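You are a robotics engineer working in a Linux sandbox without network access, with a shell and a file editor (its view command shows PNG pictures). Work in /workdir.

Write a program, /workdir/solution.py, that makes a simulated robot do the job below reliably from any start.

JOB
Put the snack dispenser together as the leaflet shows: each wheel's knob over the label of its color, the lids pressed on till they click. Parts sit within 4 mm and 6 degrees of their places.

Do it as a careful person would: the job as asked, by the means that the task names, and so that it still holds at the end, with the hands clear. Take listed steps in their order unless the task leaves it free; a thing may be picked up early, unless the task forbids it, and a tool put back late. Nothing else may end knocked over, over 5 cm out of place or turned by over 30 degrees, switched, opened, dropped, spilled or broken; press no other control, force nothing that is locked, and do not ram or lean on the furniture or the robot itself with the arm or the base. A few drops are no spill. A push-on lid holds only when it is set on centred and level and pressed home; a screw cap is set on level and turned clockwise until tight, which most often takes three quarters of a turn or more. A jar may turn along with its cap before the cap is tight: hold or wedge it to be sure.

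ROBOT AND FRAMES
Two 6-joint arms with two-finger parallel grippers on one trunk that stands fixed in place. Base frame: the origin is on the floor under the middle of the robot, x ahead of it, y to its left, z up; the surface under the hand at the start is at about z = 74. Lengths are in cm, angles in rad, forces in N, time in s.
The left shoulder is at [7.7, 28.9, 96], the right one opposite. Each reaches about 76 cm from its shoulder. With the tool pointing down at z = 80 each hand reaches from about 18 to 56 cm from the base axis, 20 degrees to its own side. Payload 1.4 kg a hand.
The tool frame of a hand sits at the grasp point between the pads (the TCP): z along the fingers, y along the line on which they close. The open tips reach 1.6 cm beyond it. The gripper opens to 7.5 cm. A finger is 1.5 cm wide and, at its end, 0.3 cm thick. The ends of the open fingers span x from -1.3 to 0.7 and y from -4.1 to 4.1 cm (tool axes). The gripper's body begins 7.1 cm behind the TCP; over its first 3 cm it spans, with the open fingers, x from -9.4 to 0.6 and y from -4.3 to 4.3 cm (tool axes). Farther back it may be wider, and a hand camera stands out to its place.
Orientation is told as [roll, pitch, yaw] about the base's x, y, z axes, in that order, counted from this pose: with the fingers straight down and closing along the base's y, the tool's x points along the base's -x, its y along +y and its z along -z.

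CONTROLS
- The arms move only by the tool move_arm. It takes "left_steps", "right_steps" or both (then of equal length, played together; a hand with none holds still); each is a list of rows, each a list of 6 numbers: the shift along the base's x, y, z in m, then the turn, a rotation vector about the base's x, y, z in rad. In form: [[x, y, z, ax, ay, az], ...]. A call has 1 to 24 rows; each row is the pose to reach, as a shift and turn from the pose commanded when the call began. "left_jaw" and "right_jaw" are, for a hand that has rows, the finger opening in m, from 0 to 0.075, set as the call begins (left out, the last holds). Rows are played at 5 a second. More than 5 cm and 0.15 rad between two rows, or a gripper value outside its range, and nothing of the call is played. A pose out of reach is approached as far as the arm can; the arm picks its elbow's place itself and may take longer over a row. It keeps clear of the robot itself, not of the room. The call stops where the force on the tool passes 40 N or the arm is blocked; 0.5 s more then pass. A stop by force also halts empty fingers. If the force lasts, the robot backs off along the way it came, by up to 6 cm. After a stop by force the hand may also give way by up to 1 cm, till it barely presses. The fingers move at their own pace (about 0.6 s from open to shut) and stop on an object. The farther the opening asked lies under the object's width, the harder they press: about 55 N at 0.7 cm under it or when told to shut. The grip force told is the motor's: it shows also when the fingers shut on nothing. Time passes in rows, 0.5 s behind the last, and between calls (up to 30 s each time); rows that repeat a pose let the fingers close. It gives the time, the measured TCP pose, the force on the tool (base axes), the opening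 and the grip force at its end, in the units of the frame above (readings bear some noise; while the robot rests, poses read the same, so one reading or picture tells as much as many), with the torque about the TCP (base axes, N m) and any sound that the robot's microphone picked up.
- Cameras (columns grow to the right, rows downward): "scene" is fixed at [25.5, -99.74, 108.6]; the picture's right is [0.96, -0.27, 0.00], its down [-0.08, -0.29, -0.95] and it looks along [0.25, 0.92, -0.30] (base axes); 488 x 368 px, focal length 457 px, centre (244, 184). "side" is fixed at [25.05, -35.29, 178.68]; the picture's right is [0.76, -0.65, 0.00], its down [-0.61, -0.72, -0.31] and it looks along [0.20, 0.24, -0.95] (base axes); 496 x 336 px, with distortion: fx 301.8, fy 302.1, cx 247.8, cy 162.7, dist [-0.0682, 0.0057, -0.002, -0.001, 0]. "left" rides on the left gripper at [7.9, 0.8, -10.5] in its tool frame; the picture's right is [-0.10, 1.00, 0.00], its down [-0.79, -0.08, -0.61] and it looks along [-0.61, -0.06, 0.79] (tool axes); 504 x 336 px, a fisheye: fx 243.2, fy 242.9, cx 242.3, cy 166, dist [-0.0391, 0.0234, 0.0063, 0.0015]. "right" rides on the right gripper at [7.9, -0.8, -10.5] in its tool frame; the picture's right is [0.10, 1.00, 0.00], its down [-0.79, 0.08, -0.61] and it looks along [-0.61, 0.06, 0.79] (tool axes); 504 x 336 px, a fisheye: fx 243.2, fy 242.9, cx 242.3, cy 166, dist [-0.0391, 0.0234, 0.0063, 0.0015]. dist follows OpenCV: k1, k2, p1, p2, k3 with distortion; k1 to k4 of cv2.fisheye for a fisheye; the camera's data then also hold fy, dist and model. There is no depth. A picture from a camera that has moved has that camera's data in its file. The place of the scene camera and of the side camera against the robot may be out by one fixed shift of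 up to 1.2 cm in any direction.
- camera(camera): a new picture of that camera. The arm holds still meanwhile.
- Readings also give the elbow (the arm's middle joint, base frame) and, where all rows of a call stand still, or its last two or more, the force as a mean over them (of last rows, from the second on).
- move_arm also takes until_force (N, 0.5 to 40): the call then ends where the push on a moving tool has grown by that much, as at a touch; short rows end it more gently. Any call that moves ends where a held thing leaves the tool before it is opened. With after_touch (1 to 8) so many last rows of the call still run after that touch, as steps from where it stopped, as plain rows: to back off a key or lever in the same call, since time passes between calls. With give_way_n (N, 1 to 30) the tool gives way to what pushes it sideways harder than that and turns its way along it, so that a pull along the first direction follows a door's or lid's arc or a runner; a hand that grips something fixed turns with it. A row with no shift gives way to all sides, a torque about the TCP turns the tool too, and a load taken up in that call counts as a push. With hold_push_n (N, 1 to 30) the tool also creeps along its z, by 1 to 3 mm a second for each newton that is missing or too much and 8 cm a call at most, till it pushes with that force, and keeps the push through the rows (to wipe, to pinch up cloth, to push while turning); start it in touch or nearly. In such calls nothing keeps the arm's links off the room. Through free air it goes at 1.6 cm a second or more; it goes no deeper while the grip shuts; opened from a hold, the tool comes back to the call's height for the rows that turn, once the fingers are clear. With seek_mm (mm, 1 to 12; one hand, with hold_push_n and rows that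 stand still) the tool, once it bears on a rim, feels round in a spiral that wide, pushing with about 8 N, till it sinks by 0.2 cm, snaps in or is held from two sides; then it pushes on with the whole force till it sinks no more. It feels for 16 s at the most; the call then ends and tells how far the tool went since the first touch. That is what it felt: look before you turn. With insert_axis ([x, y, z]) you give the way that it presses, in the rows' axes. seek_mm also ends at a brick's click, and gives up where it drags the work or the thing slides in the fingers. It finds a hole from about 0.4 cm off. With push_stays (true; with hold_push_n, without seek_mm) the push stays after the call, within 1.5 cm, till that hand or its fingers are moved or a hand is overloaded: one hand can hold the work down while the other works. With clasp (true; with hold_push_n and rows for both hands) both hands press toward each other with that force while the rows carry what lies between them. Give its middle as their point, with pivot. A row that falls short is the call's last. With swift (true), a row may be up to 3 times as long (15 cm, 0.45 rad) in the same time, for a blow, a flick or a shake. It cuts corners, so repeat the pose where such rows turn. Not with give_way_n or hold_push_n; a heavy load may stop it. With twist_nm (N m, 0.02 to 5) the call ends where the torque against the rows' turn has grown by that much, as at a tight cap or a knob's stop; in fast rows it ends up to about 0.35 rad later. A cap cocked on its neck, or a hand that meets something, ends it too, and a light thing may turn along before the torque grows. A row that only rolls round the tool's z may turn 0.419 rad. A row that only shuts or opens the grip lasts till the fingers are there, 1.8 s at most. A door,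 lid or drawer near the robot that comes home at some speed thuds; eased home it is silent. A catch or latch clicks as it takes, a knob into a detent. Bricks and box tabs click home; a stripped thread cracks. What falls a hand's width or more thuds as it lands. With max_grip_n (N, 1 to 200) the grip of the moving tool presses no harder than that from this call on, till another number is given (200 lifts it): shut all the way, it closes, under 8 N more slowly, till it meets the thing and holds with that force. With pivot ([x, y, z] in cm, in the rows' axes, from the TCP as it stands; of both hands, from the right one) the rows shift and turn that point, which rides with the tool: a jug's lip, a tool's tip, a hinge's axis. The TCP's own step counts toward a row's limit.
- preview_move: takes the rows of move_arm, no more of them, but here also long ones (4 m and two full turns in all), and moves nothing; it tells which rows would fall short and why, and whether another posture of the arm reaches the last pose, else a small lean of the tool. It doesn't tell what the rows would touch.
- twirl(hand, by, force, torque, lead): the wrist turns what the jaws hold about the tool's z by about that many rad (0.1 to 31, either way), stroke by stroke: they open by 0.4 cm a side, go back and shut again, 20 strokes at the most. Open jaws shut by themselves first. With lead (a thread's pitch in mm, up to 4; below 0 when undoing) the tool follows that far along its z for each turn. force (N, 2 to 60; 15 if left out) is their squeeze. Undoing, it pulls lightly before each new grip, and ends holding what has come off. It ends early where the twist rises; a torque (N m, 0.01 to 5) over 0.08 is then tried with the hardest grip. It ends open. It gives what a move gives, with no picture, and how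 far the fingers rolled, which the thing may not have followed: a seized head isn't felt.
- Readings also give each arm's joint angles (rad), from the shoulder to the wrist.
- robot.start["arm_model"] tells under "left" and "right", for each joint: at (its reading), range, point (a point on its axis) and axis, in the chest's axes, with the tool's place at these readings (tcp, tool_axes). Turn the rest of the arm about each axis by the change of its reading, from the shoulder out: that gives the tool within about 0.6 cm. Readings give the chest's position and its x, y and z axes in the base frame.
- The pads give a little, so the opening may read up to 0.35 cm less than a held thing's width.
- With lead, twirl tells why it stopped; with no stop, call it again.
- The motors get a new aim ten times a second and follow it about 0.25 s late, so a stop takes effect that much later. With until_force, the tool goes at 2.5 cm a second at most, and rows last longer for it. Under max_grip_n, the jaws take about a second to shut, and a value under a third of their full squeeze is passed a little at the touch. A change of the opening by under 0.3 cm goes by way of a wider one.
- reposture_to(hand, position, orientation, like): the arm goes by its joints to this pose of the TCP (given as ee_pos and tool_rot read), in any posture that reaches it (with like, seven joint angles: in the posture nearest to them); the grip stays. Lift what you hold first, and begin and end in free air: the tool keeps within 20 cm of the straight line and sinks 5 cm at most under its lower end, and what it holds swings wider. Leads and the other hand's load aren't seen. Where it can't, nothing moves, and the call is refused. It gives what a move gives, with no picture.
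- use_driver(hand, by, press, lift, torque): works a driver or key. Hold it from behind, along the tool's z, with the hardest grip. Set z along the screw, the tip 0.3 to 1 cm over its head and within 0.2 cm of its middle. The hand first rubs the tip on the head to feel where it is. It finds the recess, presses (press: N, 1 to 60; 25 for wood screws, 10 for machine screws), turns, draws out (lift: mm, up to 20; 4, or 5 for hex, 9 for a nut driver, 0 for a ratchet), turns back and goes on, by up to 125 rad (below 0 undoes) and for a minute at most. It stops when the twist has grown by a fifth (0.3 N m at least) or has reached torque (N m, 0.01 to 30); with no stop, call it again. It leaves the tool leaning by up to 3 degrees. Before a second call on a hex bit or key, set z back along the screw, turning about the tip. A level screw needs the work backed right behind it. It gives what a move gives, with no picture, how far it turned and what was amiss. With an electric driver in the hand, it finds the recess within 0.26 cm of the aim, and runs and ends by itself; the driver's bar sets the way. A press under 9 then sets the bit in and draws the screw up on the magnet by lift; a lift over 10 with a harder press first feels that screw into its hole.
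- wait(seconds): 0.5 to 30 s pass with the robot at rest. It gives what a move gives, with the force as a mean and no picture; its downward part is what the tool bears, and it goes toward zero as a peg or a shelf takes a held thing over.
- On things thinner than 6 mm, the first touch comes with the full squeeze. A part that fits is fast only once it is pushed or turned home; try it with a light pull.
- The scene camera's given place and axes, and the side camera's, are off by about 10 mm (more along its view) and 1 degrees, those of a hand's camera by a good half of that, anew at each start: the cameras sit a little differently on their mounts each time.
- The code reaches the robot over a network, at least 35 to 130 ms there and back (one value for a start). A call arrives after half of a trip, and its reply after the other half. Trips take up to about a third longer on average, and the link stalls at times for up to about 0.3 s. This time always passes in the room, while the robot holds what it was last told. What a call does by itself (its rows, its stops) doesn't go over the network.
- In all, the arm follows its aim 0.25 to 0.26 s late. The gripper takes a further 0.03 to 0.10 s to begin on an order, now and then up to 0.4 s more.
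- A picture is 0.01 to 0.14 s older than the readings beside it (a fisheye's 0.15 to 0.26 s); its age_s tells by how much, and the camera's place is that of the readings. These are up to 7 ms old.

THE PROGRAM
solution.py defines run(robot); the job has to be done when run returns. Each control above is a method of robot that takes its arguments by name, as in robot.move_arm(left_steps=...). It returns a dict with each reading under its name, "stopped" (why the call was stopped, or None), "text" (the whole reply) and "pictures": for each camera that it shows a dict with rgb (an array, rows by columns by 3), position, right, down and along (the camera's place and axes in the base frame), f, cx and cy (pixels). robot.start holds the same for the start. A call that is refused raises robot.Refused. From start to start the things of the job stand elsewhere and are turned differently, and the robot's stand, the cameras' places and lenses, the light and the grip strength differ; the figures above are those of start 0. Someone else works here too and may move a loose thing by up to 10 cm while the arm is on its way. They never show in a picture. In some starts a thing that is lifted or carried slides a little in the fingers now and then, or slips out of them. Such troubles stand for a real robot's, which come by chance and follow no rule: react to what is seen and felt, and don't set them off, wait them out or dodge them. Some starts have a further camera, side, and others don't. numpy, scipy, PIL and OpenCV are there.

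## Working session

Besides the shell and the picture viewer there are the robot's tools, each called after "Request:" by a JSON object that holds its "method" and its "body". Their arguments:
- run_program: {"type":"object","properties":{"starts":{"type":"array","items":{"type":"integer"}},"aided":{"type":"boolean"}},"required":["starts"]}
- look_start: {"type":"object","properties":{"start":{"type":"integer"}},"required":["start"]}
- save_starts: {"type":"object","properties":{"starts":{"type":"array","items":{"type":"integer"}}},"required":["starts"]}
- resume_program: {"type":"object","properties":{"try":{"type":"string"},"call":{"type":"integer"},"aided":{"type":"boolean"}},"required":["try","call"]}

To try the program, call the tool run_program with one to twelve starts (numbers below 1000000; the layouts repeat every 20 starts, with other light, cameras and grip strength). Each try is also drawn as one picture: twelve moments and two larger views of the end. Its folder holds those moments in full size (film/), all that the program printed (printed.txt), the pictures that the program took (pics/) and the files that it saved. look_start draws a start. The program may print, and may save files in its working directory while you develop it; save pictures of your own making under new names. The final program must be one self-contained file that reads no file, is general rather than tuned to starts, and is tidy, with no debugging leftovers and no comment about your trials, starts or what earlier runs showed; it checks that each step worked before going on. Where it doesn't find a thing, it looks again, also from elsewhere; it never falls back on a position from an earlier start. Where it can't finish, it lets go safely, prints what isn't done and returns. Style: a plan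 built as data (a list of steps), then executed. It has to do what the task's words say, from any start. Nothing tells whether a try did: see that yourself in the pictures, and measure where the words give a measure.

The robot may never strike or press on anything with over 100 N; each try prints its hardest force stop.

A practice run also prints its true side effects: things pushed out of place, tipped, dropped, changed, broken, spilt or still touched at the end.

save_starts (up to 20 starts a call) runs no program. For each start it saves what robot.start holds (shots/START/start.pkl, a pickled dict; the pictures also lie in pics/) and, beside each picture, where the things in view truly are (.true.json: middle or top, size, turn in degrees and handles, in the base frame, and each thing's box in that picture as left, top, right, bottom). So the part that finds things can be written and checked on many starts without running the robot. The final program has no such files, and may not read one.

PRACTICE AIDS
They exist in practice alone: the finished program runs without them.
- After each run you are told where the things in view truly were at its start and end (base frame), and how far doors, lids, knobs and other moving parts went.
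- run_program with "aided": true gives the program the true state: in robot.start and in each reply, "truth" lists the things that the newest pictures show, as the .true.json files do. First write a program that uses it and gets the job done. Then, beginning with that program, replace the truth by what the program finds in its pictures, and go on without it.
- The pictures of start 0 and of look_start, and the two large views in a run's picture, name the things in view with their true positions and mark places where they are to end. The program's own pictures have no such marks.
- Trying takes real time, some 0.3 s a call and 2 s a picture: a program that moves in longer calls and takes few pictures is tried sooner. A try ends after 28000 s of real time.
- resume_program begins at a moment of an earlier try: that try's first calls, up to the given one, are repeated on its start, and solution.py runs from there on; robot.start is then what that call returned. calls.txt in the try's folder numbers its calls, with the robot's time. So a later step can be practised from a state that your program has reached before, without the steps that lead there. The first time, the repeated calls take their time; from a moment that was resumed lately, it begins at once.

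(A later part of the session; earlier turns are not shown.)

```bash
cd /workdir/runs; awk '/SLID leg by 2.2/{f=1} f' 038_start322/log.txt | grep -v ALT | cut -c1-190 | head -100; grep -n "leg" ../dev/src/2_shapes.py ../dev/src/5_plan.py | head -20
```

```text
SLID leg by 2.2 w1.86
  LIFT 1.3
   t242 #168 r n3   at[ 47.91 -36.44  84.71] off[-0.1  0.7 -2. ] F[ 0.  0. -3.] w1.86 
  LOOK 41 r lift2 foo72/39 blo85/124 lid81/33 leg75/58[11.8 -1.4 18.3  0.6  2.4 -1. ] 
  LIFT 2.3
   t245 #171 r n4   at[ 47.91 -36.55  86.79] off[ 0.  -0.1 -3.5] F[ 1. -0. -3.] w1.86 
  LOOK 42 r lift2 foo72/48 blo85/105 lid82/27 can66/15 leg74/71[ 2.5 -0.1 -0.4 -0.1  2.  -0.5] 
  LIFTED leg est-true [-11.  -2.  -1.]
INSERT leg right 1 [295s #173]
   t255 #175 r n38   at[32.04 -0.41 88.61] off[ 0.  -1.1 -2. ] F[3. 2. 0.] w1.86 rel[-0.5  1.7 38.9  0.6 -0.2 -0.4] 
   t260 #176 l n20 jaw3.0  at[47.35 13.43 94.11] off[-1.8  1.6  0.6] F[-4. -0. -1.] w2.96 
  LOOK 43 r observe foo81/202 bri82/85 can59/78[-1.6  1.4  0.  -0.  -0.  -5. ] can57/132 chu70/104 gre58/16 ora69/51 leg65/71 
    REL r 112 [-0.4  0.5 39.5  0.5 -0.5 -0.2] est-true [-2.1 -0.5  0.1]
  LOOK 44 l observe foo70/263 blo78/36 lid69/28 lid64/42 can80/207[ 1.7 -1.4 -0.   0.1  0.   4.2] gre64/67 ora72/33 leg70/35 leg59/28 
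    REL l -124 [ 0.2 -0.3 38.6  0.8 -0.2 -0.3] est-true [-0.3 -1.4 -0.8]
   t263 #181 r n2   at[31.97 -0.58 87.78] off[-0.2 -1.8 -1.6] F[ 3.  3. -0.] w1.85 rel[ 0.1  1.4 30.3  0.1 -0.2  0.2] 
  LOOK 45 r observe foo81/210 bri83/85 can61/69[-1.5  0.7 -0.  -0.  -0.  -4. ] can56/129 chu71/104 gre53/17! ora68/51 leg62/70 
    REL r 112 [ 0.6  1.3 30.6  0.1 -0.3  0.5] est-true [-1.5 -1.3 -0.8]
  LOOK 46 l observe foo70/258 blo78/36 lid69/28 lid64/42 can80/207[ 1.9 -0.9 -0.   0.   0.   4. ] gre63/67 ora72/33 leg69/35 leg54/28 
    REL l -124 [ 0.9  1.1 30.4  0.3 -0.2  0.5] est-true [-1.2 -1.6 -1.1]
   t266 #186 r n1   at[31.92 -0.52 87.8 ] off[-0.6 -1.9 -1.5] F[ 3.  1. -1.] w1.85 rel[ 0.2 -0.1 30.4 -0.2  0.2  0.3] 
   t267 #187 r n2   at[31.96 -0.44 87.67] off[-0.6 -1.1  0.5] F[ 1. -1.  1.] w1.85 rel[ 0.1 -1.  29.1 -0.2  0.2  0.2] 
   t268 #188 r n2   at[31.98 -0.47 87.29] off[-0.5 -1.   0.9] F[-1. -0.  0.] w1.85 rel[-0.2 -0.7 25.3 -0.2  0.2  0.1] 
   t269 #189 r n3   at[32.01 -0.46 86.75] off[-0.2 -0.6  1.8] F[2. 1. 7.] w1.85 rel[-0.5 -0.9 19.9 -0.2  0.2  0.1] 
   t270 #190 r n4   at[31.91 -0.48 86.54] off[-0.9 -0.6  8.9] F[-1. -4. 20.] w1.85 rel[ 1.2 -1.1 17.8 -0.6 -0.3 -0.4] 
  LOOK 47 r insert leg71/58 
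    REL r 111 [ 1.1 -1.1 18.3 -0.9 -0.6 -0.4] est-true [ 0.4 -1.3 -3.1]
   t273 #193 r n5   at[31.93 -0.36 87.72] off[-0.7 -0.1 -2.2] F[ 0. -2. -2.] w1.85 rel[ 0.7 -1.9 30.1 -0.8 -0.3  0. ] 
   t274 #194 r n1   at[32.03 -0.38 87.9 ] off[ 0.2  0.3 -0.2] F[-4. -3. -0.] w1.85 rel[-0.6 -1.3 31.9 -0.4 -0.1  0. ] 
   t275 #195 l n6 jaw3.0  at[32.87 22.38 88.4 ] off[-1.1  1.3 -1.5] F[ 2.  2. -1.] w2.96 
  LOOK 48 r observe foo80/206 bri80/83 can62/80[-2.5  1.5  0.  -0.  -0.  -4.2] can53/129 chu70/104 gre53/13! ora68/51 leg61/69 
    REL r 111 [-1.7 -1.8 32.8 -0.8 -0.3 -0.4] est-true [-1.3 -0.5  0.4]
  LOOK 49 l observe foo64/200 blo76/19 lid53/17! lid49/19! can64/83[ 0.5  0.  -0.  -0.   0.   4. ] chu83/120 gre64/64 ora71/64 leg66/27 leg70/33 
    REL l -94 [-1.4 -2.2 33.1 -1.2 -0.4 -0.7] est-true [-1.2 -0.7 -0.4]
   t278 #200 r n1   at[31.96 -0.4  87.95] off[0.4 0.6 0.3] F[-4. -2. -1.] w1.85 rel[-0.7 -0.5 32.8 -0.2 -0.  -0.2] 
   t279 #201 r n1   at[31.95 -0.46 87.91] off[0.8 0.1 0.4] F[ 1.  1. -0.] w1.85 rel[-0.8  0.2 32.4 -0.1  0.1  0.1] 
   t281 #203 r n1   at[31.86 -0.5  87.78] off[ 0.6 -0.8 -0.2] F[ 1. -0.  2.] w1.85 rel[ 0.2  1.1 31.1  0.1 -0.1  0.1] 
   t281 #204 r n1   at[31.82 -0.42 87.82] off[ 0.1 -0.4  0.4] F[-3. -2. -1.] w1.85 rel[ 0.7  0.4 31.5  0.1 -0.1  0.3] 
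   t282 #205 r n2   at[31.76 -0.47 87.5 ] off[-0.8 -0.9  1.1] F[-0. -0.  0.] w1.85 rel[ 1.1  1.  28.3  0.1 -0.1  0.2] 
   t283 #206 r n2   at[31.88 -0.4  87.02] off[-0.4 -0.5  0.1] F[1. 1. 1.] w1.85 rel[ 0.3  0.1 23.6  0.2 -0.2  0.1] 
   t284 #207 r n2   at[31.86 -0.47 86.76] off[-0.6 -1.2  2.8] F[4. 2. 9.] w1.85 rel[ 0.2  0.4 20.9 -0.1 -0.1 -0.3] 
   t286 #208 r n4   at[31.76 -0.46 86.55] off[-1.6 -1.4 10.4] F[-1. -4. 23.] w1.85 rel[ 1.6  0.4 18.8 -0.2 -0.3 -0.5] 
  LOOK 50 r insert leg70/58 
    REL r 112 [ 1.6  0.5 19.1 -0.2 -0.5 -0.5] est-true [ 0.1 -0.4 -2.4]
   t288 #211 r n5   at[31.86 -0.32 87.55] off[ 0.5  0.6 -2.1] F[-3. -1. -2.] w1.85 rel[ 0.7 -0.6 29.1 -0.  -0.3 -0.1] 
   t289 #212 r n1   at[31.78 -0.17 87.68] off[ 0.4  0.7 -1.7] F[ 3.  2. -3.] w1.85 rel[ 1.5 -2.1 30.4 -0.1 -0.1  0.1] 
   t290 #213 l n5 jaw3.0  at[43.43 16.76 94.12] off[ 0.1 -0.6  0.4] F[-4. -0. -1.] w2.96 
  LOOK 51 r observe foo81/206 bri82/84 can59/67[-0.3  0.7  0.  -0.  -0.  -4.6] can53/132 chu67/105 gre52/15! ora68/52 leg60/67 
    REL r 112 [ 2.1 -2.1 30.5 -0.4 -0.4  0.1] est-true [-0.8 -0.9  1.1]
  LOOK 52 l observe foo69/241 blo77/33 lid64/39 can71/238[ 2.3 -1.8  0.   0.  -0.   4.8] chu85/13 gre72/43 ora81/26 leg68/31 leg76/31[-1.3  0.2  0.9  0.  -0.6  0.3] 
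    REL l -110 [ 3.2 -3.6 30.2 -0.9 -0.7 -0.2] est-true [-0.  -2.1 -0.2]
   t293 #218 r n1   at[31.78 -0.16 87.8 ] off[ 0.5  1.5 -0.1] F[-2. -3. -1.] w1.85 rel[ 1.6 -3.  31.6 -0.3 -0.1  0. ] 
   t294 #219 r n1   at[31.82 -0.21 87.81] off[0.8 1.5 0.3] F[-1. -0. -1.] w1.85 rel[ 1.1 -2.7 31.7 -0.3 -0.  -0.1] 
   t295 #220 r n1   at[31.85 -0.29 87.78] off[1.2 0.8 0.1] F[0. 1. 1.] w1.85 rel[ 0.8 -1.9 31.3 -0.3 -0.1 -0.1] 
   t296 #221 r n2   at[31.68 -0.36 87.39] off[-0.2 -0.3 -0.1] F[-0.  0.  0.] w1.85 rel[ 2.3  0.3 27.4  0.4 -0.1  0.3] 
   t297 #222 r n2   at[31.73 -0.31 87.09] off[-0.4 -0.6  0.2] F[-2. -1. -0.] w1.85 rel[ 2.1 -0.3 24.4  0.4 -0.2  0.1] 
   t298 #223 r n2   at[31.86 -0.31 86.74] off[ 0.6 -1.1  2.5] F[1. 2. 8.] w1.85 rel[ 0.3 -1.3 21.  -0.   0.   0. ] 
   t299 #224 r n4   at[31.71 -0.31 86.53] off[-0.5 -1.6 10.1] F[ 0. -3. 23.] w1.85 rel[ 1.9 -1.2 18.8 -0.1 -0.  -0.1] 
  LOOK 53 r insert leg72/58 
    REL r 112 [ 1.8 -0.9 19.  -0.1 -0.  -0.2] est-true [ 0.4 -0.9 -2.4]
   t302 #227 r n5   at[31.77 -0.42 87.67] off[ 0.4 -0.6 -1. ] F[-3. -3. -1.] w1.85 rel[ 0.9  0.7 30.4  0.2 -0.1  0.1] 
   t302 #228 r n1   at[31.91 -0.56 87.7 ] off[ 0.1 -0.2 -0.2] F[-3. -2. -1.] w1.85 rel[-0.8  1.7 30.8  0.1  0.  -0.1] 
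   t303 #229 l n2 jaw3.0  at[43.46 16.73 94.15] off[ 0.2 -1.1  1.2] F[-3.  0. -1.] w2.96 
  LOOK 54 r observe foo80/209[ 0.7 -1.1 -0.  -0.   0.  -0.1] bri83/79 can57/74[-1.4  1.   0.  -0.1 -0.  -4.6] can54/133 chu69/104 gre59/13! ora69/51 leg68/67[-2.9  0.2  0.5 -0.1 -2.3  0.1] 
    REL r 112 [ 1.8 -1.8 31.7 -1.8 -1.2  0. ] est-true [-0.3 -2.1  1.3]
  LOOK 55 l observe foo69/241 blo77/33 lid65/39 can71/238[ 2.2 -1.8  0.   0.  -0.   4.6] chu84/13 gre72/44 ora82/26 leg69/31 leg78/29 
    REL l -110 [ 2.  -2.  31.5 -1.7 -1.2 -0.2] est-true [-0.  -2.4  1.1]
   t306 #234 r n1   at[31.88 -0.57 87.68] off[-0.3 -0.1 -0.6] F[-2. -3.  0.] w1.85 rel[ 0.2  0.1 30.8 -0.9 -0.4 -0.1] 
   t307 #235 r n1   at[31.94 -0.59 87.7 ] off[-0.1  0.  -0.2] F[-4. -4. -1.] w1.85 rel[-0.8  0.7 31.1 -0.5 -0.2 -0.2] 
   t308 #236 r n1   at[31.96 -0.49 87.65] off[-0.   1.2 -0.5] F[-3. -2. -2.] w1.85 rel[-1.1  0.3 30.6 -0.2 -0.   0.1] 
   t309 #237 r n1   at[31.98 -0.58 87.63] off[ 0.3  1.  -0.6] F[-2. -1. -1.] w1.85 rel[-1.4  1.2 30.4 -0.1 -0.1  0. ] 
   t310 #238 r n2   at[31.87 -0.71 87.43] off[-0.6 -0.1  0.5] F[-0.  0.  0.] w1.85 rel[-0.3  3.2 28.3  0.2 -0.2 -0.1] 
   t311 #239 r n2   at[31.86 -0.71 87.08] off[-1.2 -0.6  0.8] F[-1. -1.  0.] w1.85 rel[-0.3  3.7 24.9  0.5 -0.2  0.2] 
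   t312 #240 r n3   at[31.94 -0.69 86.77] off[-0.8 -1.   3.7] F[2. 1. 9.] w1.85 rel[-1.5  2.9 21.7  0.2  0.1  0.1] 
   t313 #241 r n4   at[31.79 -0.13 86.37] off[-2.4  4.2 10.3] F[-3. -1. 21.] w1.86 rel[ 2.1 -4.9 17.8 -1.4 -0.5 -0.3] 
   t314 #242 r n1   at[31.77  0.05 86.34] off[-2.7  6.  10. ] R2 F[-2.  0. 20.] w1.85 rel[ 2.9 -7.2 17.4 -1.8 -0.6 -0.2] 
  LOOK 56 r insert leg68/57[ 0.6  0.4 -3.5 -0.3  1.2  0.1] 
    REL r 112 [ 2.4 -5.5 20.4 -0.6 -0.4 -0.2] est-true [ 0.6 -4.   0. ]
   t316 #244 r n5   at[31.83 -0.6  87.37] off[-1.6  1.  -3.1] F[-0.  0. -2.] w1.85 rel[-0.2  4.2 30.9  1.6  0.1  0. ] 
TROUBLE the leg does not go in ['execute', 'fit_all', 'fit', 'g', 'insert'] #244
   t320 #245 l n18 jaw3.0  at[ 27.24  48.02 100.1 ] off[2.5 0.4 0.8] F[0. 2. 0.] w2.96 
SET_DOWN leg right [ 35.44 -15.21] 36 [370s #245]
   t325 #246 r n19   at[ 35.35 -15.13  86.06] off[-1.2  0.1 -1.5] F[ 3.  1. -1.] w1.85 
  LOOK 57 r set_down foo74/208 bri77/25 can63/147 can48/41! chu39/45! gre45/13! leg60/42 leg54/68 
   t328 #249 r n5  [25] at[ 35.56 -15.18  83.64] off[-0.  -1.1 -0.2] F[2. 1. 0.] w1.85 
   t328 #250 r n1   at[ 35.46 -15.09  83.56] off[-0.2 -0.9 -0.8] F[ 2. -0.  1.] w1.85 
   t330 #251 r n5  [15] at[ 35.45 -15.05  82.86] off[-0.1 -0.7  3.4] F[ 2.  1. 11.] w1.85 
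   t333 #252 r n4 jaw4.0  at[ 35.5  -15.05  83.01] off[ 0.4 -0.7  4.9] F[-0. -0.  0.] w3.95 
   t335 #253 r n8   at[ 35.58 -16.51  87.19] off[-0.  -0.9 -1.4] F[-1.  1. -2.] w3.95 
  LOOK 58 r rest foo74/242 bri76/50 can63/140 can41/32! chu38/48! gre47/30! ora68/22 leg59/69[ 0.7 -9.7 -0.   0.  -0.1  0.6] leg61/41 
   t337 #256 r n2   at[ 36.17 -18.58  87.9 ] off[-0.8  0.6 -1. ] F[-1. -1. -2.] w3.95 
   t341 #257 r n19 jaw3.0  at[ 27.14 -47.98  99.81] off[ 1.8  1.2 -1.9] F[ 1. -0. -1.] w2.95 
   t345 #260 l n11 jaw3.0  at[ 36.83  13.95 101.91] off[-1.7 -0.5 -0.9] F[-4.  2. -2.] w2.96 
   t348 #263 l n7 jaw3.0  at[ 46.84  16.19 100.04] off[-1.7  1.8  0.6] F[-6.  2. -4.] w2.96 
   t348 #264 l n1   at[ 46.9   16.17 100.07] off[-1.1  1.6  0.8] F[ 2. -0.  2.] w2.96 
   t350 #266 l n6 jaw3.0  at[46.83 35.86 99.78] off[-1.8 -1.4 -2. ] F[6. 0. 3.] w2.96 
   t351 #267 l n1   at[46.79 35.93 99.78] off[-2.1 -0.7 -2.1] F[ 4. -0.  2.] w2.96 
   t353 #269 l n7 jaw3.0  at[34.18 42.2  98.07] off[1.8 2.  0.8] F[1. 0. 0.] w2.96 
   t357 #272 l n11 jaw3.0  at[29.88 30.03 97.11] off[-1.2  0.2  1.2] F[3. 1. 1.] w2.96 
   t360 #275 l n7 jaw3.0  at[ 26.93  47.98 100.24] off[-0.7 -0.2  2.4] F[-1. -0. -1.] w2.96 
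../dev/src/2_shapes.py:141:def leg_shape():
../dev/src/2_shapes.py:223:SHAPES = {'foot': foot_shape(), 'bridge': bridge_shape(), 'block': block_shape(), 'leg': leg_shape(),
../dev/src/2_shapes.py:227:PARTS = {'foot': 1, 'leaflet': 1, 'block': 1, 'leg': 2, 'bridge': 1, 'chute': 2, 'orange': 1, 'green': 1,
../dev/src/2_shapes.py:235:RESTS['leg'] += [pose(ry(90 * DEG), (-4.7, 0, 0.98))]
../dev/src/2_shapes.py:244:         'leg': [(-1.2, 0.6), (0.025, 0.3), both(0.06)], 'leaflet': [(0.2, 9), both(0.2), both(0.06)]}
../dev/src/5_plan.py:91:def leg_grasps():
../dev/src/5_plan.py:94:    return standing + fallen_grasps('leg', 1, points, 2.0, 1) + fallen_grasps('leg', 1, points, 2.0, 6, margin=0.8)
../dev/src/5_plan.py:119:    'leg': leg_grasps(),
../dev/src/5_plan.py:134:SEATS = {'leg': Seat(SOCKET_X, 0, 1.6, 2.2, 'foot', [pose(rz(a * DEG)) for a in AROUND]),
../dev/src/5_plan.py:135:         'bridge': Seat(0, 0, 10.1, 2.0, 'leg', HALF_TURN),
```

```bash
cd /workdir/dev; cat src/[1-9]*.py > ../solution.py; cp ../solution.py /tmp/final_v4.py; python lint.py ../solution.py; wc -l ../solution.py; grep -n -i -E "truth|say\(|open\(|pickle|start [0-9]|trial" ../solution.py | head; sed -n 1,40p ../solution.py; cat src/9_main.py
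```

```text
2409 lines; long: []
2408 ../solution.py
"""Assembles the snack dispenser.

The hand cameras fit edge models of the parts. A Kalman filter keeps the parts'
poses together with each arm's errors. Lengths are in cm, angles in rad.
"""
from collections import Counter, namedtuple
from copy import deepcopy
from functools import cached_property, lru_cache, partial
from itertools import chain, combinations, product
from operator import attrgetter

import cv2
import numpy as np
from scipy.linalg import block_diag
from scipy.spatial import ConvexHull
from scipy.spatial.transform import Rotation

TABLE = 74.0
SIDE = {'left': 1.0, 'right': -1.0}
OTHER = {'left': 'right', 'right': 'left'}
DEG = np.pi / 180
UP = np.array([0.0, 0.0, 1.0])


class Trouble(Exception):
    """A step did not work out."""
    tries = 1


class NotFound(Trouble):
    """A long search was in vain. That counts as several tries."""
    tries = 3


# ------------------------------------------------------------------ geometry

def rot(vector):
    return cv2.Rodrigues(np.asarray(vector, float))[0]




# ---------------------------------------------------------------------- plan

Step = namedtuple('Step', 'goal action arguments')
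PLAN = [Step('clear the foot', Builder.clear_foot, ()),
        Step('bring the foot within reach', Builder.place_foot, ()),
        Step('fetch the parts from behind it', Builder.gather, ()),
        Step('stand the legs in the sockets', Builder.fit_all, ('leg',)),
        Step('set the bridge on the pegs', Builder.fit_all, ('bridge',)),
        Step('set the chutes into the bridge', Builder.fit_all, ('chute',)),
        Step('fit the orange wheel over its label', Builder.fit_all, ('orange',)),
        Step('fit the green wheel over its label', Builder.fit_all, ('green',)),
        Step('set the canisters on the chutes', Builder.fit_all, ('canister',)),
        Step('press on the lids', Builder.fit_all, ('lid',)),
        Step('check the dispenser', Builder.inspect, ())]
TRIES_PER_STEP = 6


def execute(builder, plan):
    """Does the steps in order. After trouble it looks round afresh and goes through them again.

    Gives the steps that are left undone.
    """
    troubles = Counter()
    while True:
        done = 0
        try:
            builder.free_hands()
            builder.survey()
            for step in plan:
                step.action(builder, *step.arguments)
                done += 1
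            return []
        except Trouble as trouble:
            print('Trouble:', trouble)
            troubles[done] += trouble.tries
            if troubles[done] >= TRIES_PER_STEP:
                return plan[max(troubles):]


def run(robot):
    builder = Builder(robot)
    undone = execute(builder, PLAN)
    builder.withdraw()
    if undone:
        print('Not done:', '; '.join(step.goal for step in undone))
        print('Parts not seen in their places:', ', '.join(builder.unfitted()) or 'none')
    else:
        print('The dispenser is assembled.')
```

Request:
{"method": "run_program", "body": {"starts": [234,235,236,237,238,239]}}

```text
start 234: the program ran to its end; ended at 909 s after 711 calls; force stops 0; side effects: none; picture: runs/039_start234/film.png
truly, at the start (base frame, cm): dispenser foot middle [45.6, -9.4, 75.9], turned -34.0 degrees; bridge board middle [24.2, -15.0, 74.8], turned -98.0 degrees; steel leg middle [52.5, -29.5, 79.6], turned -86.0 degrees; chute middle [29.0, 30.8, 78.4], turned 160.0 degrees; orange paddle wheel middle [50.5, 30.0, 75.6], turned -90.0 degrees; clear canister middle [52.9, 11.5, 79.6], turned -71.0 degrees; steel leg middle [52.9, -36.4, 79.6], turned -86.0 degrees; chute middle [42.1, 13.2, 78.4], turned -133.0 degrees; green paddle wheel middle [31.0, 21.3, 75.9], turned -133.0 degrees; clear canister middle [62.8, 33.0, 79.6], turned -47.0 degrees; canister lid middle [29.3, -35.3, 75.3], turned 143.0 degrees; canister lid middle [37.2, -48.0, 75.3], turned -77.0 degrees; packing block middle [52.7, -33.0, 75.3], turned -86.0 degrees
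truly, at the end (base frame, cm): dispenser foot middle [42.4, 1.0, 75.9], turned -26.0 degrees; bridge board middle [42.5, 1.0, 84.9], turned -26.0 degrees; steel leg middle [52.2, -3.7, 80.8], turned -35.0 degrees; chute middle [46.7, -1.0, 87.7], turned 154.0 degrees; orange paddle wheel middle [37.8, 2.4, 88.5], turned -26.0 degrees; clear canister middle [46.8, -1.0, 96.5], turned -26.0 degrees; steel leg middle [32.7, 5.7, 80.8], turned -22.0 degrees; chute middle [38.2, 3.1, 87.7], turned 154.0 degrees; green paddle wheel middle [46.3, -2.0, 88.5], turned -26.0 degrees; clear canister middle [38.2, 3.2, 96.5], turned -26.0 degrees; canister lid middle [46.8, -1.0, 102.8], turned 154.0 degrees; canister lid middle [38.2, 3.2, 102.8], turned -25.0 degrees; packing block middle [52.6, -33.1, 75.3], turned -87.0 degrees; candy chimney middle [27.5, 81.5, 76.0], turned -90.0 degrees
The dispenser is assembled.

start 235: the program ran to its end; ended at 990 s after 776 calls; force stops 0; side effects: none; picture: runs/039_start235/film.png
truly, at the start (base frame, cm): dispenser foot middle [44.3, -1.2, 75.9], turned 83.0 degrees; bridge board middle [29.5, -6.3, 74.8], turned -101.0 degrees; steel leg middle [44.0, -22.5, 79.6], turned -90.0 degrees; chute middle [34.0, 18.7, 78.4], turned -37.0 degrees; orange paddle wheel middle [50.5, 41.4, 75.6], turned -84.0 degrees; clear canister middle [58.8, 3.8, 79.6], turned -165.0 degrees; steel leg middle [44.0, -29.5, 79.6], turned -90.0 degrees; chute middle [47.7, 19.5, 78.4], turned 146.0 degrees; green paddle wheel middle [44.6, 30.5, 75.9], turned -85.0 degrees; clear canister middle [72.3, 28.1, 79.6], turned 103.0 degrees; canister lid middle [33.4, -28.6, 75.3], turned -58.0 degrees; canister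 lid middle [56.4, -21.9, 75.3], turned 73.0 degrees; packing block middle [44.0, -26.0, 75.3], turned -90.0 degrees
truly, at the end (base frame, cm): dispenser foot middle [37.6, -2.3, 75.9], turned 112.0 degrees; bridge board middle [37.6, -2.3, 84.9], turned -68.0 degrees; steel leg middle [33.7, 7.8, 80.8], turned -81.0 degrees; chute middle [35.9, 2.1, 87.7], turned -69.0 degrees; orange paddle wheel middle [40.3, -6.3, 88.5], turned 112.0 degrees; clear canister middle [39.3, -6.7, 96.5], turned 112.0 degrees; steel leg middle [41.6, -12.3, 80.8], turned -68.0 degrees; chute middle [39.4, -6.7, 87.7], turned 112.0 degrees; green paddle wheel middle [36.7, 2.4, 88.5], turned 111.0 degrees; clear canister middle [35.9, 2.1, 96.5], turned 110.0 degrees; canister lid middle [35.9, 2.1, 102.8], turned -70.0 degrees; canister lid middle [39.3, -6.7, 102.8], turned 112.0 degrees; packing block middle [44.0, -26.0, 75.3], turned -90.0 degrees
Trouble: the bridge is no longer in the hand
The dispenser is assembled.

start 236: the program ran to its end; ended at 1245 s after 943 calls; force stops 0; side effects: none; picture: runs/039_start236/film.png
truly, at the start (base frame, cm): dispenser foot middle [53.6, -4.3, 75.9], turned -7.0 degrees; bridge board middle [29.3, 9.7, 74.8], turned 92.0 degrees; steel leg middle [38.9, -23.1, 79.6], turned -94.0 degrees; chute middle [50.3, 12.3, 78.4], turned -103.0 degrees; orange paddle wheel middle [34.9, 29.1, 75.6], turned 118.0 degrees; clear canister middle [62.5, 16.8, 79.6], turned -60.0 degrees; steel leg middle [38.5, -30.1, 79.6], turned -94.0 degrees; chute middle [45.4, 28.7, 78.4], turned 84.0 degrees; green paddle wheel middle [49.2, 37.6, 75.9], turned -133.0 degrees; clear canister middle [74.5, 16.9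, 79.6], turned -12.0 degrees; canister lid middle [32.2, -10.8, 75.3], turned -62.0 degrees; canister lid middle [35.0, -41.5, 75.3], turned -14.0 degrees; packing block middle [38.7, -26.6, 75.3], turned -94.0 degrees
truly, at the end (base frame, cm): dispenser foot middle [43.9, 3.3, 75.9], turned -25.0 degrees; bridge board middle [44.0, 3.3, 84.9], turned 155.0 degrees; steel leg middle [34.2, 7.9, 80.8], turned -55.0 degrees; chute middle [39.7, 5.2, 87.7], turned 154.0 degrees; orange paddle wheel middle [39.3, 4.5, 88.5], turned -26.0 degrees; clear canister middle [48.3, 1.2, 96.5], turned -26.0 degrees; steel leg middle [53.7, -1.3, 80.8], turned -107.0 degrees; chute middle [48.3, 1.2, 87.7], turned -26.0 degrees; green paddle wheel middle [48.0, 0.7, 88.5], turned -26.0 degrees; clear canister middle [39.7, 5.2, 96.5], turned -27.0 degrees; canister lid middle [48.3, 1.2, 102.8], turned -26.0 degrees; canister lid middle [39.7, 5.2, 102.8], turned -27.0 degrees; packing block middle [38.6, -26.6, 75.3], turned -94.0 degrees
Trouble: a thing is not where it was
Trouble: the canister is not where it was
Trouble: the lid does not go in
The dispenser is assembled.

start 237: the program ran to its end; ended at 985 s after 793 calls; force stops 0; side effects: none; picture: runs/039_start237/film.png
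truly, at the start (base frame, cm): dispenser foot middle [46.7, -8.8, 75.9], turned -80.0 degrees; bridge board middle [30.5, -5.7, 74.8], turned -105.0 degrees; steel leg middle [48.8, -28.5, 79.6], turned -87.0 degrees; chute middle [61.3, -12.9, 78.4], turned -163.0 degrees; orange paddle wheel middle [28.3, 24.9, 75.6], turned -9.0 degrees; clear canister middle [47.3, 15.4, 79.6], turned 33.0 degrees; steel leg middle [49.2, -35.5, 79.6], turned -87.0 degrees; chute middle [42.7, 30.7, 78.4], turned -47.0 degrees; green paddle wheel middle [32.5, 12.6, 75.9], turned 112.0 degrees; clear canister middle [67.6, 28.9, 79.6], turned 69.0 degrees; canister lid middle [32.6, -29.8, 75.3], turned 109.0 degrees; canister lid middle [49.7, -52.9, 75.3], turned -168.0 degrees; packing block middle [49.0, -32.0, 75.3], turned -87.0 degrees
truly, at the end (base frame, cm): dispenser foot middle [46.7, -8.8, 75.9], turned -80.0 degrees; bridge board middle [46.7, -8.8, 84.9], turned -80.0 degrees; steel leg middle [44.8, 1.9, 80.8], turned -45.0 degrees; chute middle [45.9, -4.2, 87.7], turned 99.0 degrees; orange paddle wheel middle [45.2, -4.2, 88.5], turned -81.0 degrees; clear canister middle [47.5, -13.4, 96.5], turned -81.0 degrees; steel leg middle [48.5, -19.4, 80.8], turned -66.0 degrees; chute middle [47.5, -13.4, 87.7], turned -80.0 degrees; green paddle wheel middle [46.9, -13.5, 88.5], turned -80.0 degrees; clear canister middle [45.9, -4.1, 96.5], turned 98.0 degrees; canister lid middle [47.5, -13.4, 102.8], turned 99.0 degrees; canister lid middle [45.9, -4.1, 102.8], turned -82.0 degrees; packing block middle [48.9, -32.0, 75.3], turned -87.0 degrees
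Trouble: the lid does not go in
The dispenser is assembled.

start 238: the program ran to its end; ended at 1066 s after 775 calls; force stops 0; side effects: none; picture: runs/039_start238/film.png
truly, at the start (base frame, cm): dispenser foot middle [54.1, 1.7, 75.9], turned -91.0 degrees; bridge board middle [37.7, 2.6, 74.8], turned -90.0 degrees; steel leg middle [46.5, -16.4, 79.6], turned -86.0 degrees; chute middle [52.7, 20.9, 78.4], turned -162.0 degrees; orange paddle wheel middle [34.6, 36.3, 75.6], turned -6.0 degrees; clear canister middle [60.6, 31.2, 79.6], turned -159.0 degrees; steel leg middle [47.0, -23.4, 79.6], turned -86.0 degrees; chute middle [49.1, 31.2, 78.4], turned -162.0 degrees; green paddle wheel middle [41.5, 23.4, 75.9], turned -4.0 degrees; clear canister middle [51.5, 48.5, 79.6], turned -33.0 degrees; canister lid middle [59.4, -20.0, 75.3], turned -172.0 degrees; canister lid middle [53.5, -34.0, 75.3], turned -142.0 degrees; packing block middle [46.7, -19.9, 75.3], turned -86.0 degrees
truly, at the end (base frame, cm): dispenser foot middle [40.7, 2.1, 75.9], turned -71.0 degrees; bridge board middle [40.8, 2.0, 84.9], turned -71.0 degrees; steel leg middle [44.3, -8.1, 80.8], turned -73.0 degrees; chute middle [39.2, 6.5, 87.7], turned -70.0 degrees; orange paddle wheel middle [38.5, 6.3, 88.5], turned -70.0 degrees; clear canister middle [39.2, 6.5, 96.5], turned 110.0 degrees; steel leg middle [37.2, 12.3, 80.8], turned -47.0 degrees; chute middle [42.3, -2.4, 87.7], turned 109.0 degrees; green paddle wheel middle [41.4, -2.7, 88.5], turned -71.0 degrees; clear canister middle [42.4, -2.4, 96.5], turned -70.0 degrees; canister lid middle [42.4, -2.4, 102.8], turned 110.0 degrees; canister lid middle [39.2, 6.5, 102.8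], turned -70.0 degrees; packing block middle [46.7, -19.9, 75.3], turned -86.0 degrees
Trouble: the lid is not where it was
The dispenser is assembled.

start 239: the program ran to its end; ended at 1067 s after 794 calls; force stops 0; side effects: none; picture: runs/039_start239/film.png
truly, at the start (base frame, cm): dispenser foot middle [53.0, 3.8, 75.9], turned -89.0 degrees; bridge board middle [38.0, 2.7, 74.8], turned -81.0 degrees; steel leg middle [55.4, -21.2, 79.6], turned -98.0 degrees; chute middle [30.8, 40.6, 78.4], turned 150.0 degrees; orange paddle wheel middle [41.2, 50.0, 75.6], turned -34.0 degrees; clear canister middle [53.2, 24.7, 79.6], turned 74.0 degrees; steel leg middle [54.4, -28.2, 79.6], turned -98.0 degrees; chute middle [37.8, 29.7, 78.4], turned 2.0 degrees; green paddle wheel middle [29.2, 26.0, 75.9], turned 140.0 degrees; clear canister middle [50.1, 35.8, 79.6], turned 10.0 degrees; canister lid middle [35.2, -21.3, 75.3], turned -125.0 degrees; canister lid middle [39.2, -42.0, 75.3], turned -158.0 degrees; packing block middle [54.9, -24.7, 75.3], turned -98.0 degrees
truly, at the end (base frame, cm): dispenser foot middle [42.2, 1.7, 75.9], turned -59.0 degrees; bridge board middle [42.3, 1.7, 84.9], turned -59.0 degrees; steel leg middle [47.9, -7.5, 80.8], turned -65.0 degrees; chute middle [44.8, -2.3, 87.7], turned 122.0 degrees; orange paddle wheel middle [38.9, 5.2, 88.5], turned -59.0 degrees; clear canister middle [39.8, 5.7, 96.5], turned -58.0 degrees; steel leg middle [36.6, 10.9, 80.8], turned -53.0 degrees; chute middle [39.8, 5.7, 87.7], turned -59.0 degrees; green paddle wheel middle [43.9, -2.9, 88.5], turned -58.0 degrees; clear canister middle [44.8, -2.3, 96.5], turned -58.0 degrees; canister lid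 middle [44.8, -2.3, 102.8], turned -58.0 degrees; canister lid middle [39.8, 5.7, 102.8], turned -58.0 degrees; packing block middle [54.7, -24.7, 75.3], turned -97.0 degrees
Trouble: the chute is not where it was
Trouble: the lid has shifted in the hand
The dispenser is assembled.
```

```bash
cd /workdir/runs; ls 039_start237; ls 039_start237/pics | wc -l; head -c 600 039_start237/calls.txt; echo; tail -n 150 039_start237/calls.txt | cut -c1-200; cat ../dev/seq.py; cat ../dev/y1.py
```

```text
calls.txt
film
film.png
pics
printed.txt
solution.py
372
1 3.1 s move_arm
2 6.9 s move_arm
3 7.7 s move_arm
4 7.8 s camera
5 12.2 s move_arm
6 13.0 s move_arm
7 13.0 s camera
8 15.9 s move_arm
9 16.6 s move_arm
10 16.7 s camera
11 19.2 s move_arm
12 19.9 s move_arm
13 20.0 s camera
14 22.7 s move_arm
15 23.5 s move_arm
16 23.6 s camera
17 27.6 s move_arm
18 28.4 s move_arm
19 28.4 s camera
20 31.3 s move_arm
21 32.1 s move_arm
22 32.1 s camera
23 36.5 s move_arm
24 37.3 s move_arm
25 37.3 s camera
26 40.2 s move_arm
27 41.0 s move_arm
28 41.0 s camera
29 43.5 s move_arm
30 44.2 s move_arm
31 44.3 s camera
32 47.0 s move_arm
33 47.7 s move_arm
34 47.
644 808.4 s move_arm
645 809.3 s move_arm
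646 810.1 s move_arm
647 810.9 s move_arm
648 811.7 s move_arm
649 812.5 s move_arm
650 813.2 s move_arm
651 814.3 s move_arm
652 815.2 s move_arm
653 816.4 s move_arm
654 817.1 s move_arm
655 817.9 s move_arm
656 818.7 s move_arm
657 819.4 s move_arm
658 820.2 s move_arm
659 820.2 s camera
660 821.5 s move_arm
661 822.8 s move_arm
662 823.9 s move_arm
663 824.6 s move_arm
664 824.7 s camera
665 825.6 s move_arm
666 825.7 s camera
667 826.7 s move_arm
668 827.4 s move_arm
669 828.2 s move_arm
670 829.0 s move_arm
671 829.7 s move_arm
672 830.5 s move_arm
673 831.3 s move_arm
674 832.2 s move_arm
675 833.0 s move_arm
676 834.1 s move_arm
677 834.8 s move_arm
678 835.6 s move_arm
679 836.4 s move_arm
680 837.1 s move_arm
681 837.9 s move_arm
682 837.9 s camera
683 839.2 s move_arm
684 841.2 s move_arm
685 845.8 s move_arm
686 852.0 s move_arm
687 853.6 s move_arm
688 854.4 s move_arm
689 854.4 s camera
690 856.4 s move_arm
691 857.2 s move_arm
692 858.7 s move_arm
693 860.3 s move_arm
694 862.5 s move_arm
695 863.2 s move_arm
696 863.3 s camera
697 867.9 s move_arm
698 868.7 s move_arm
699 868.7 s camera
700 871.9 s move_arm
701 872.7 s move_arm
702 872.7 s camera
703 874.7 s move_arm
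704 875.5 s move_arm
705 875.5 s camera
706 877.4 s move_arm
707 878.1 s move_arm
708 878.2 s camera
709 880.2 s move_arm
710 881.0 s move_arm
711 881.0 s camera
712 884.2 s move_arm
713 885.0 s move_arm
714 885.0 s camera
715 887.0 s move_arm
716 887.8 s move_arm
717 887.8 s camera
718 891.0 s move_arm
719 891.8 s move_arm
720 891.9 s camera
721 894.5 s move_arm
722 895.2 s move_arm
723 895.3 s camera
724 897.3 s move_arm
725 898.0 s move_arm
726 898.1 s camera
727 901.1 s move_arm
728 901.9 s move_arm
729 901.9 s camera
730 903.9 s move_arm
731 908.7 s move_arm
732 909.5 s move_arm
733 909.5 s camera
734 911.4 s move_arm
735 912.1 s move_arm
736 912.2 s camera
737 913.8 s move_arm
738 914.6 s move_arm
739 914.6 s camera
740 916.4 s move_arm
741 918.2 s move_arm
742 919.0 s move_arm
743 919.1 s camera
744 925.5 s move_arm
745 926.9 s move_arm
746 931.5 s move_arm
747 932.3 s move_arm
748 932.3 s camera
749 933.3 s move_arm
750 933.4 s camera
751 934.5 s move_arm
752 935.2 s move_arm
753 935.3 s camera
754 936.3 s move_arm
755 936.3 s camera
756 937.3 s move_arm
757 938.2 s move_arm
758 939.2 s move_arm
759 940.1 s move_arm
760 941.0 s move_arm
761 942.2 s move_arm
762 943.1 s move_arm
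763 944.1 s move_arm
764 945.1 s move_arm
765 945.8 s move_arm
766 945.9 s camera
767 947.6 s move_arm
768 949.8 s move_arm
769 950.6 s move_arm
770 950.6 s camera
771 951.5 s move_arm
772 951.5 s camera
773 952.4 s move_arm
774 956.9 s move_arm
775 961.5 s move_arm
776 962.3 s move_arm
777 962.3 s camera
778 966.8 s move_arm
779 967.5 s move_arm
780 967.6 s camera
781 968.7 s move_arm
782 969.4 s move_arm
783 969.5 s camera
784 973.9 s move_arm
785 974.7 s move_arm
786 974.8 s camera
787 978.4 s move_arm
788 979.2 s move_arm
789 979.2 s camera
790 980.6 s move_arm
791 981.4 s move_arm
792 981.5 s camera
793 985.2 s move_arm
import sys,glob,cv2,json,numpy as np
d=glob.glob(f'/workdir/runs/{sys.argv[1]}')[0]
calls=[(int(l.split()[0]),l.split()[1]) for l in open(d+'/calls.txt') if 'camera' in l]
fs=sorted([f for f in glob.glob(d+'/pics/*.png') if not f.split('/')[-1].startswith('000_')],key=lambda f:int(f.split('/')[-1].split('_')[0]))
if len(sys.argv)==2:
    print(' '.join(f"{i}{f.split('_')[-1][0]}#{c}({','.join('%.0f'%x for x in json.load(open(f[:-4]+'.json'))['position'])})" for i,((c,t),f) in enumerate(zip(calls,fs))))
else:
    T=[]
    for i in map(int,sys.argv[2:]):
        im=np.ascontiguousarray((255*(cv2.imread(fs[i])[::-1,::-1]/255.)**.7).astype(np.uint8)); cv2.putText(im,f'{i} #{calls[i][0]} t{calls[i][1]}',(4,20),0,.7,(0,255,255),2); T.append(im)
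    T+=[np.zeros_like(T[0])]*(-len(T)%3); cv2.imwrite('/workdir/v/a.png',np.vstack([np.hstack(T[i:i+3]) for i in range(0,len(T),3)]))
exec(open('/workdir/dev/rp.py').read())
SEEN=[]; _see=World.see
def see(self,hand,view,t,slips):
    T0=t.T.copy(); f=_see(self,hand,view,t,slips); d=dg(gap(t.T,T0))
    if f: SEEN.append(f'{t.kind[:3]}{f.support*100:.0f}/{f.count:.0f}'+('' if margin(t,f)>0 else '!')+(str(d.round(0)) if norm(d)>2.5 else ''))
    return f
World.see=see
class R2(Replay):
    def goto(s,i,w):
        c,f=s.rec[i]; h='left' if 'left' in f.split('/')[-1] else 'right'; p=pic(f); T=camera_pose(p)@inv(s.mount[h])
        r=dict(s.reply); r[h+'_ee_pos']=T[:3,3]; r[h+'_tool_rot']=Rotation.from_matrix(T[:3,:3]@DOWN).as_euler('xyz'); r[h+'_width']=w
        s.reply=r; s.world.read(r); s.p=p; return h
    def picture(s,h): s.view=View(s.p); return s.view
    def L(s,i,w,*d,**k):
        h=s.goto(i,w); SEEN.clear(); out=s.look(h,*d,**k); W=s.world; s.view.T=W.where(W.arms[h].camera); s.ims[i]=draw(s.view,W,1)
        held=W.held('right')
        print(i,h[0],' '.join(SEEN),'|',pt(W,s.foot),'tool',W.tool('right')[:3,3].round(1),'read',read_pose(s.reply,'right')[:3,3].round(1),pt(W,held) if held else ''); return out
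    def hold(s,t,h):
        W=s.world; W.hand_over(t,W.arms[h].tool); W.loosen(t,variances((0.12,0.2,0.12),2.5)); t.grasp=GRASPS['leg'][0]
def prep():
    s=R2('033_start229'); s.ims={}; W=s.world
    if os.path.exists('/tmp/y1.pkl'): s.world,s.labels,s.reply=pickle.load(open('/tmp/y1.pkl','rb'))
    else:
        s.queue=[(0,12)]; s.survey(); pickle.dump((W,s.labels,{k:v for k,v in s.reply.items()}),open('/tmp/y1.pkl','wb'))
    W=s.world; s.planner.world=W
    for t in W.things: t.shape=SHAPES[t.kind]
    print([pt(W,t) for t in W.things])
    off=s.foot.T[:3,3]-[52,8.5,74]
    W.reset(s.foot,None,pose(rz(-40*DEG),off+[42.2,4,74]),4*W.NUDGED); W.reset(W.all('bridge')[0],None,pose(rz(-99*DEG),off+[35.9,50.1,74]),4*W.NUDGED)
    s.L(25,4.7,s.foot); s.goto(0,3.)
    a,b=sorted(W.all('leg'),key=lambda t:t.T[0,3])
    for i in(26,27,28): s.L(i,4.,a)
    s.hold(a,'right'); s.L(29,1.84)
    for i in(30,31,32,33): s.L(i,3. if i%2 else 1.84,s.foot)
    s.L(34,1.84,among=[a]); a.grasp=None; a.side=1; a.home=seat_pose('leg',1); W.reset(a,s.foot,a.home.copy(),W.SEATED)
    s.L(35,4.,a); s.L(36,3.,a); s.goto(0,3.)
    for i in(37,38,39): s.L(i,4.,b)
    s.hold(b,'right'); return s,b
if sys.argv[0].endswith('y1.py'):
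    s,b=prep(); print(b.T.round(2)); s.L(40,1.84); print(b.T.round(2))
    for i in(41,42,43,44): s.L(i,1.84 if i%2 else 3.,s.foot)
    cv2.imwrite('/workdir/v/a.png',tile([s.ims[i] for i in(39,40,41,42,43,44)],3))
```

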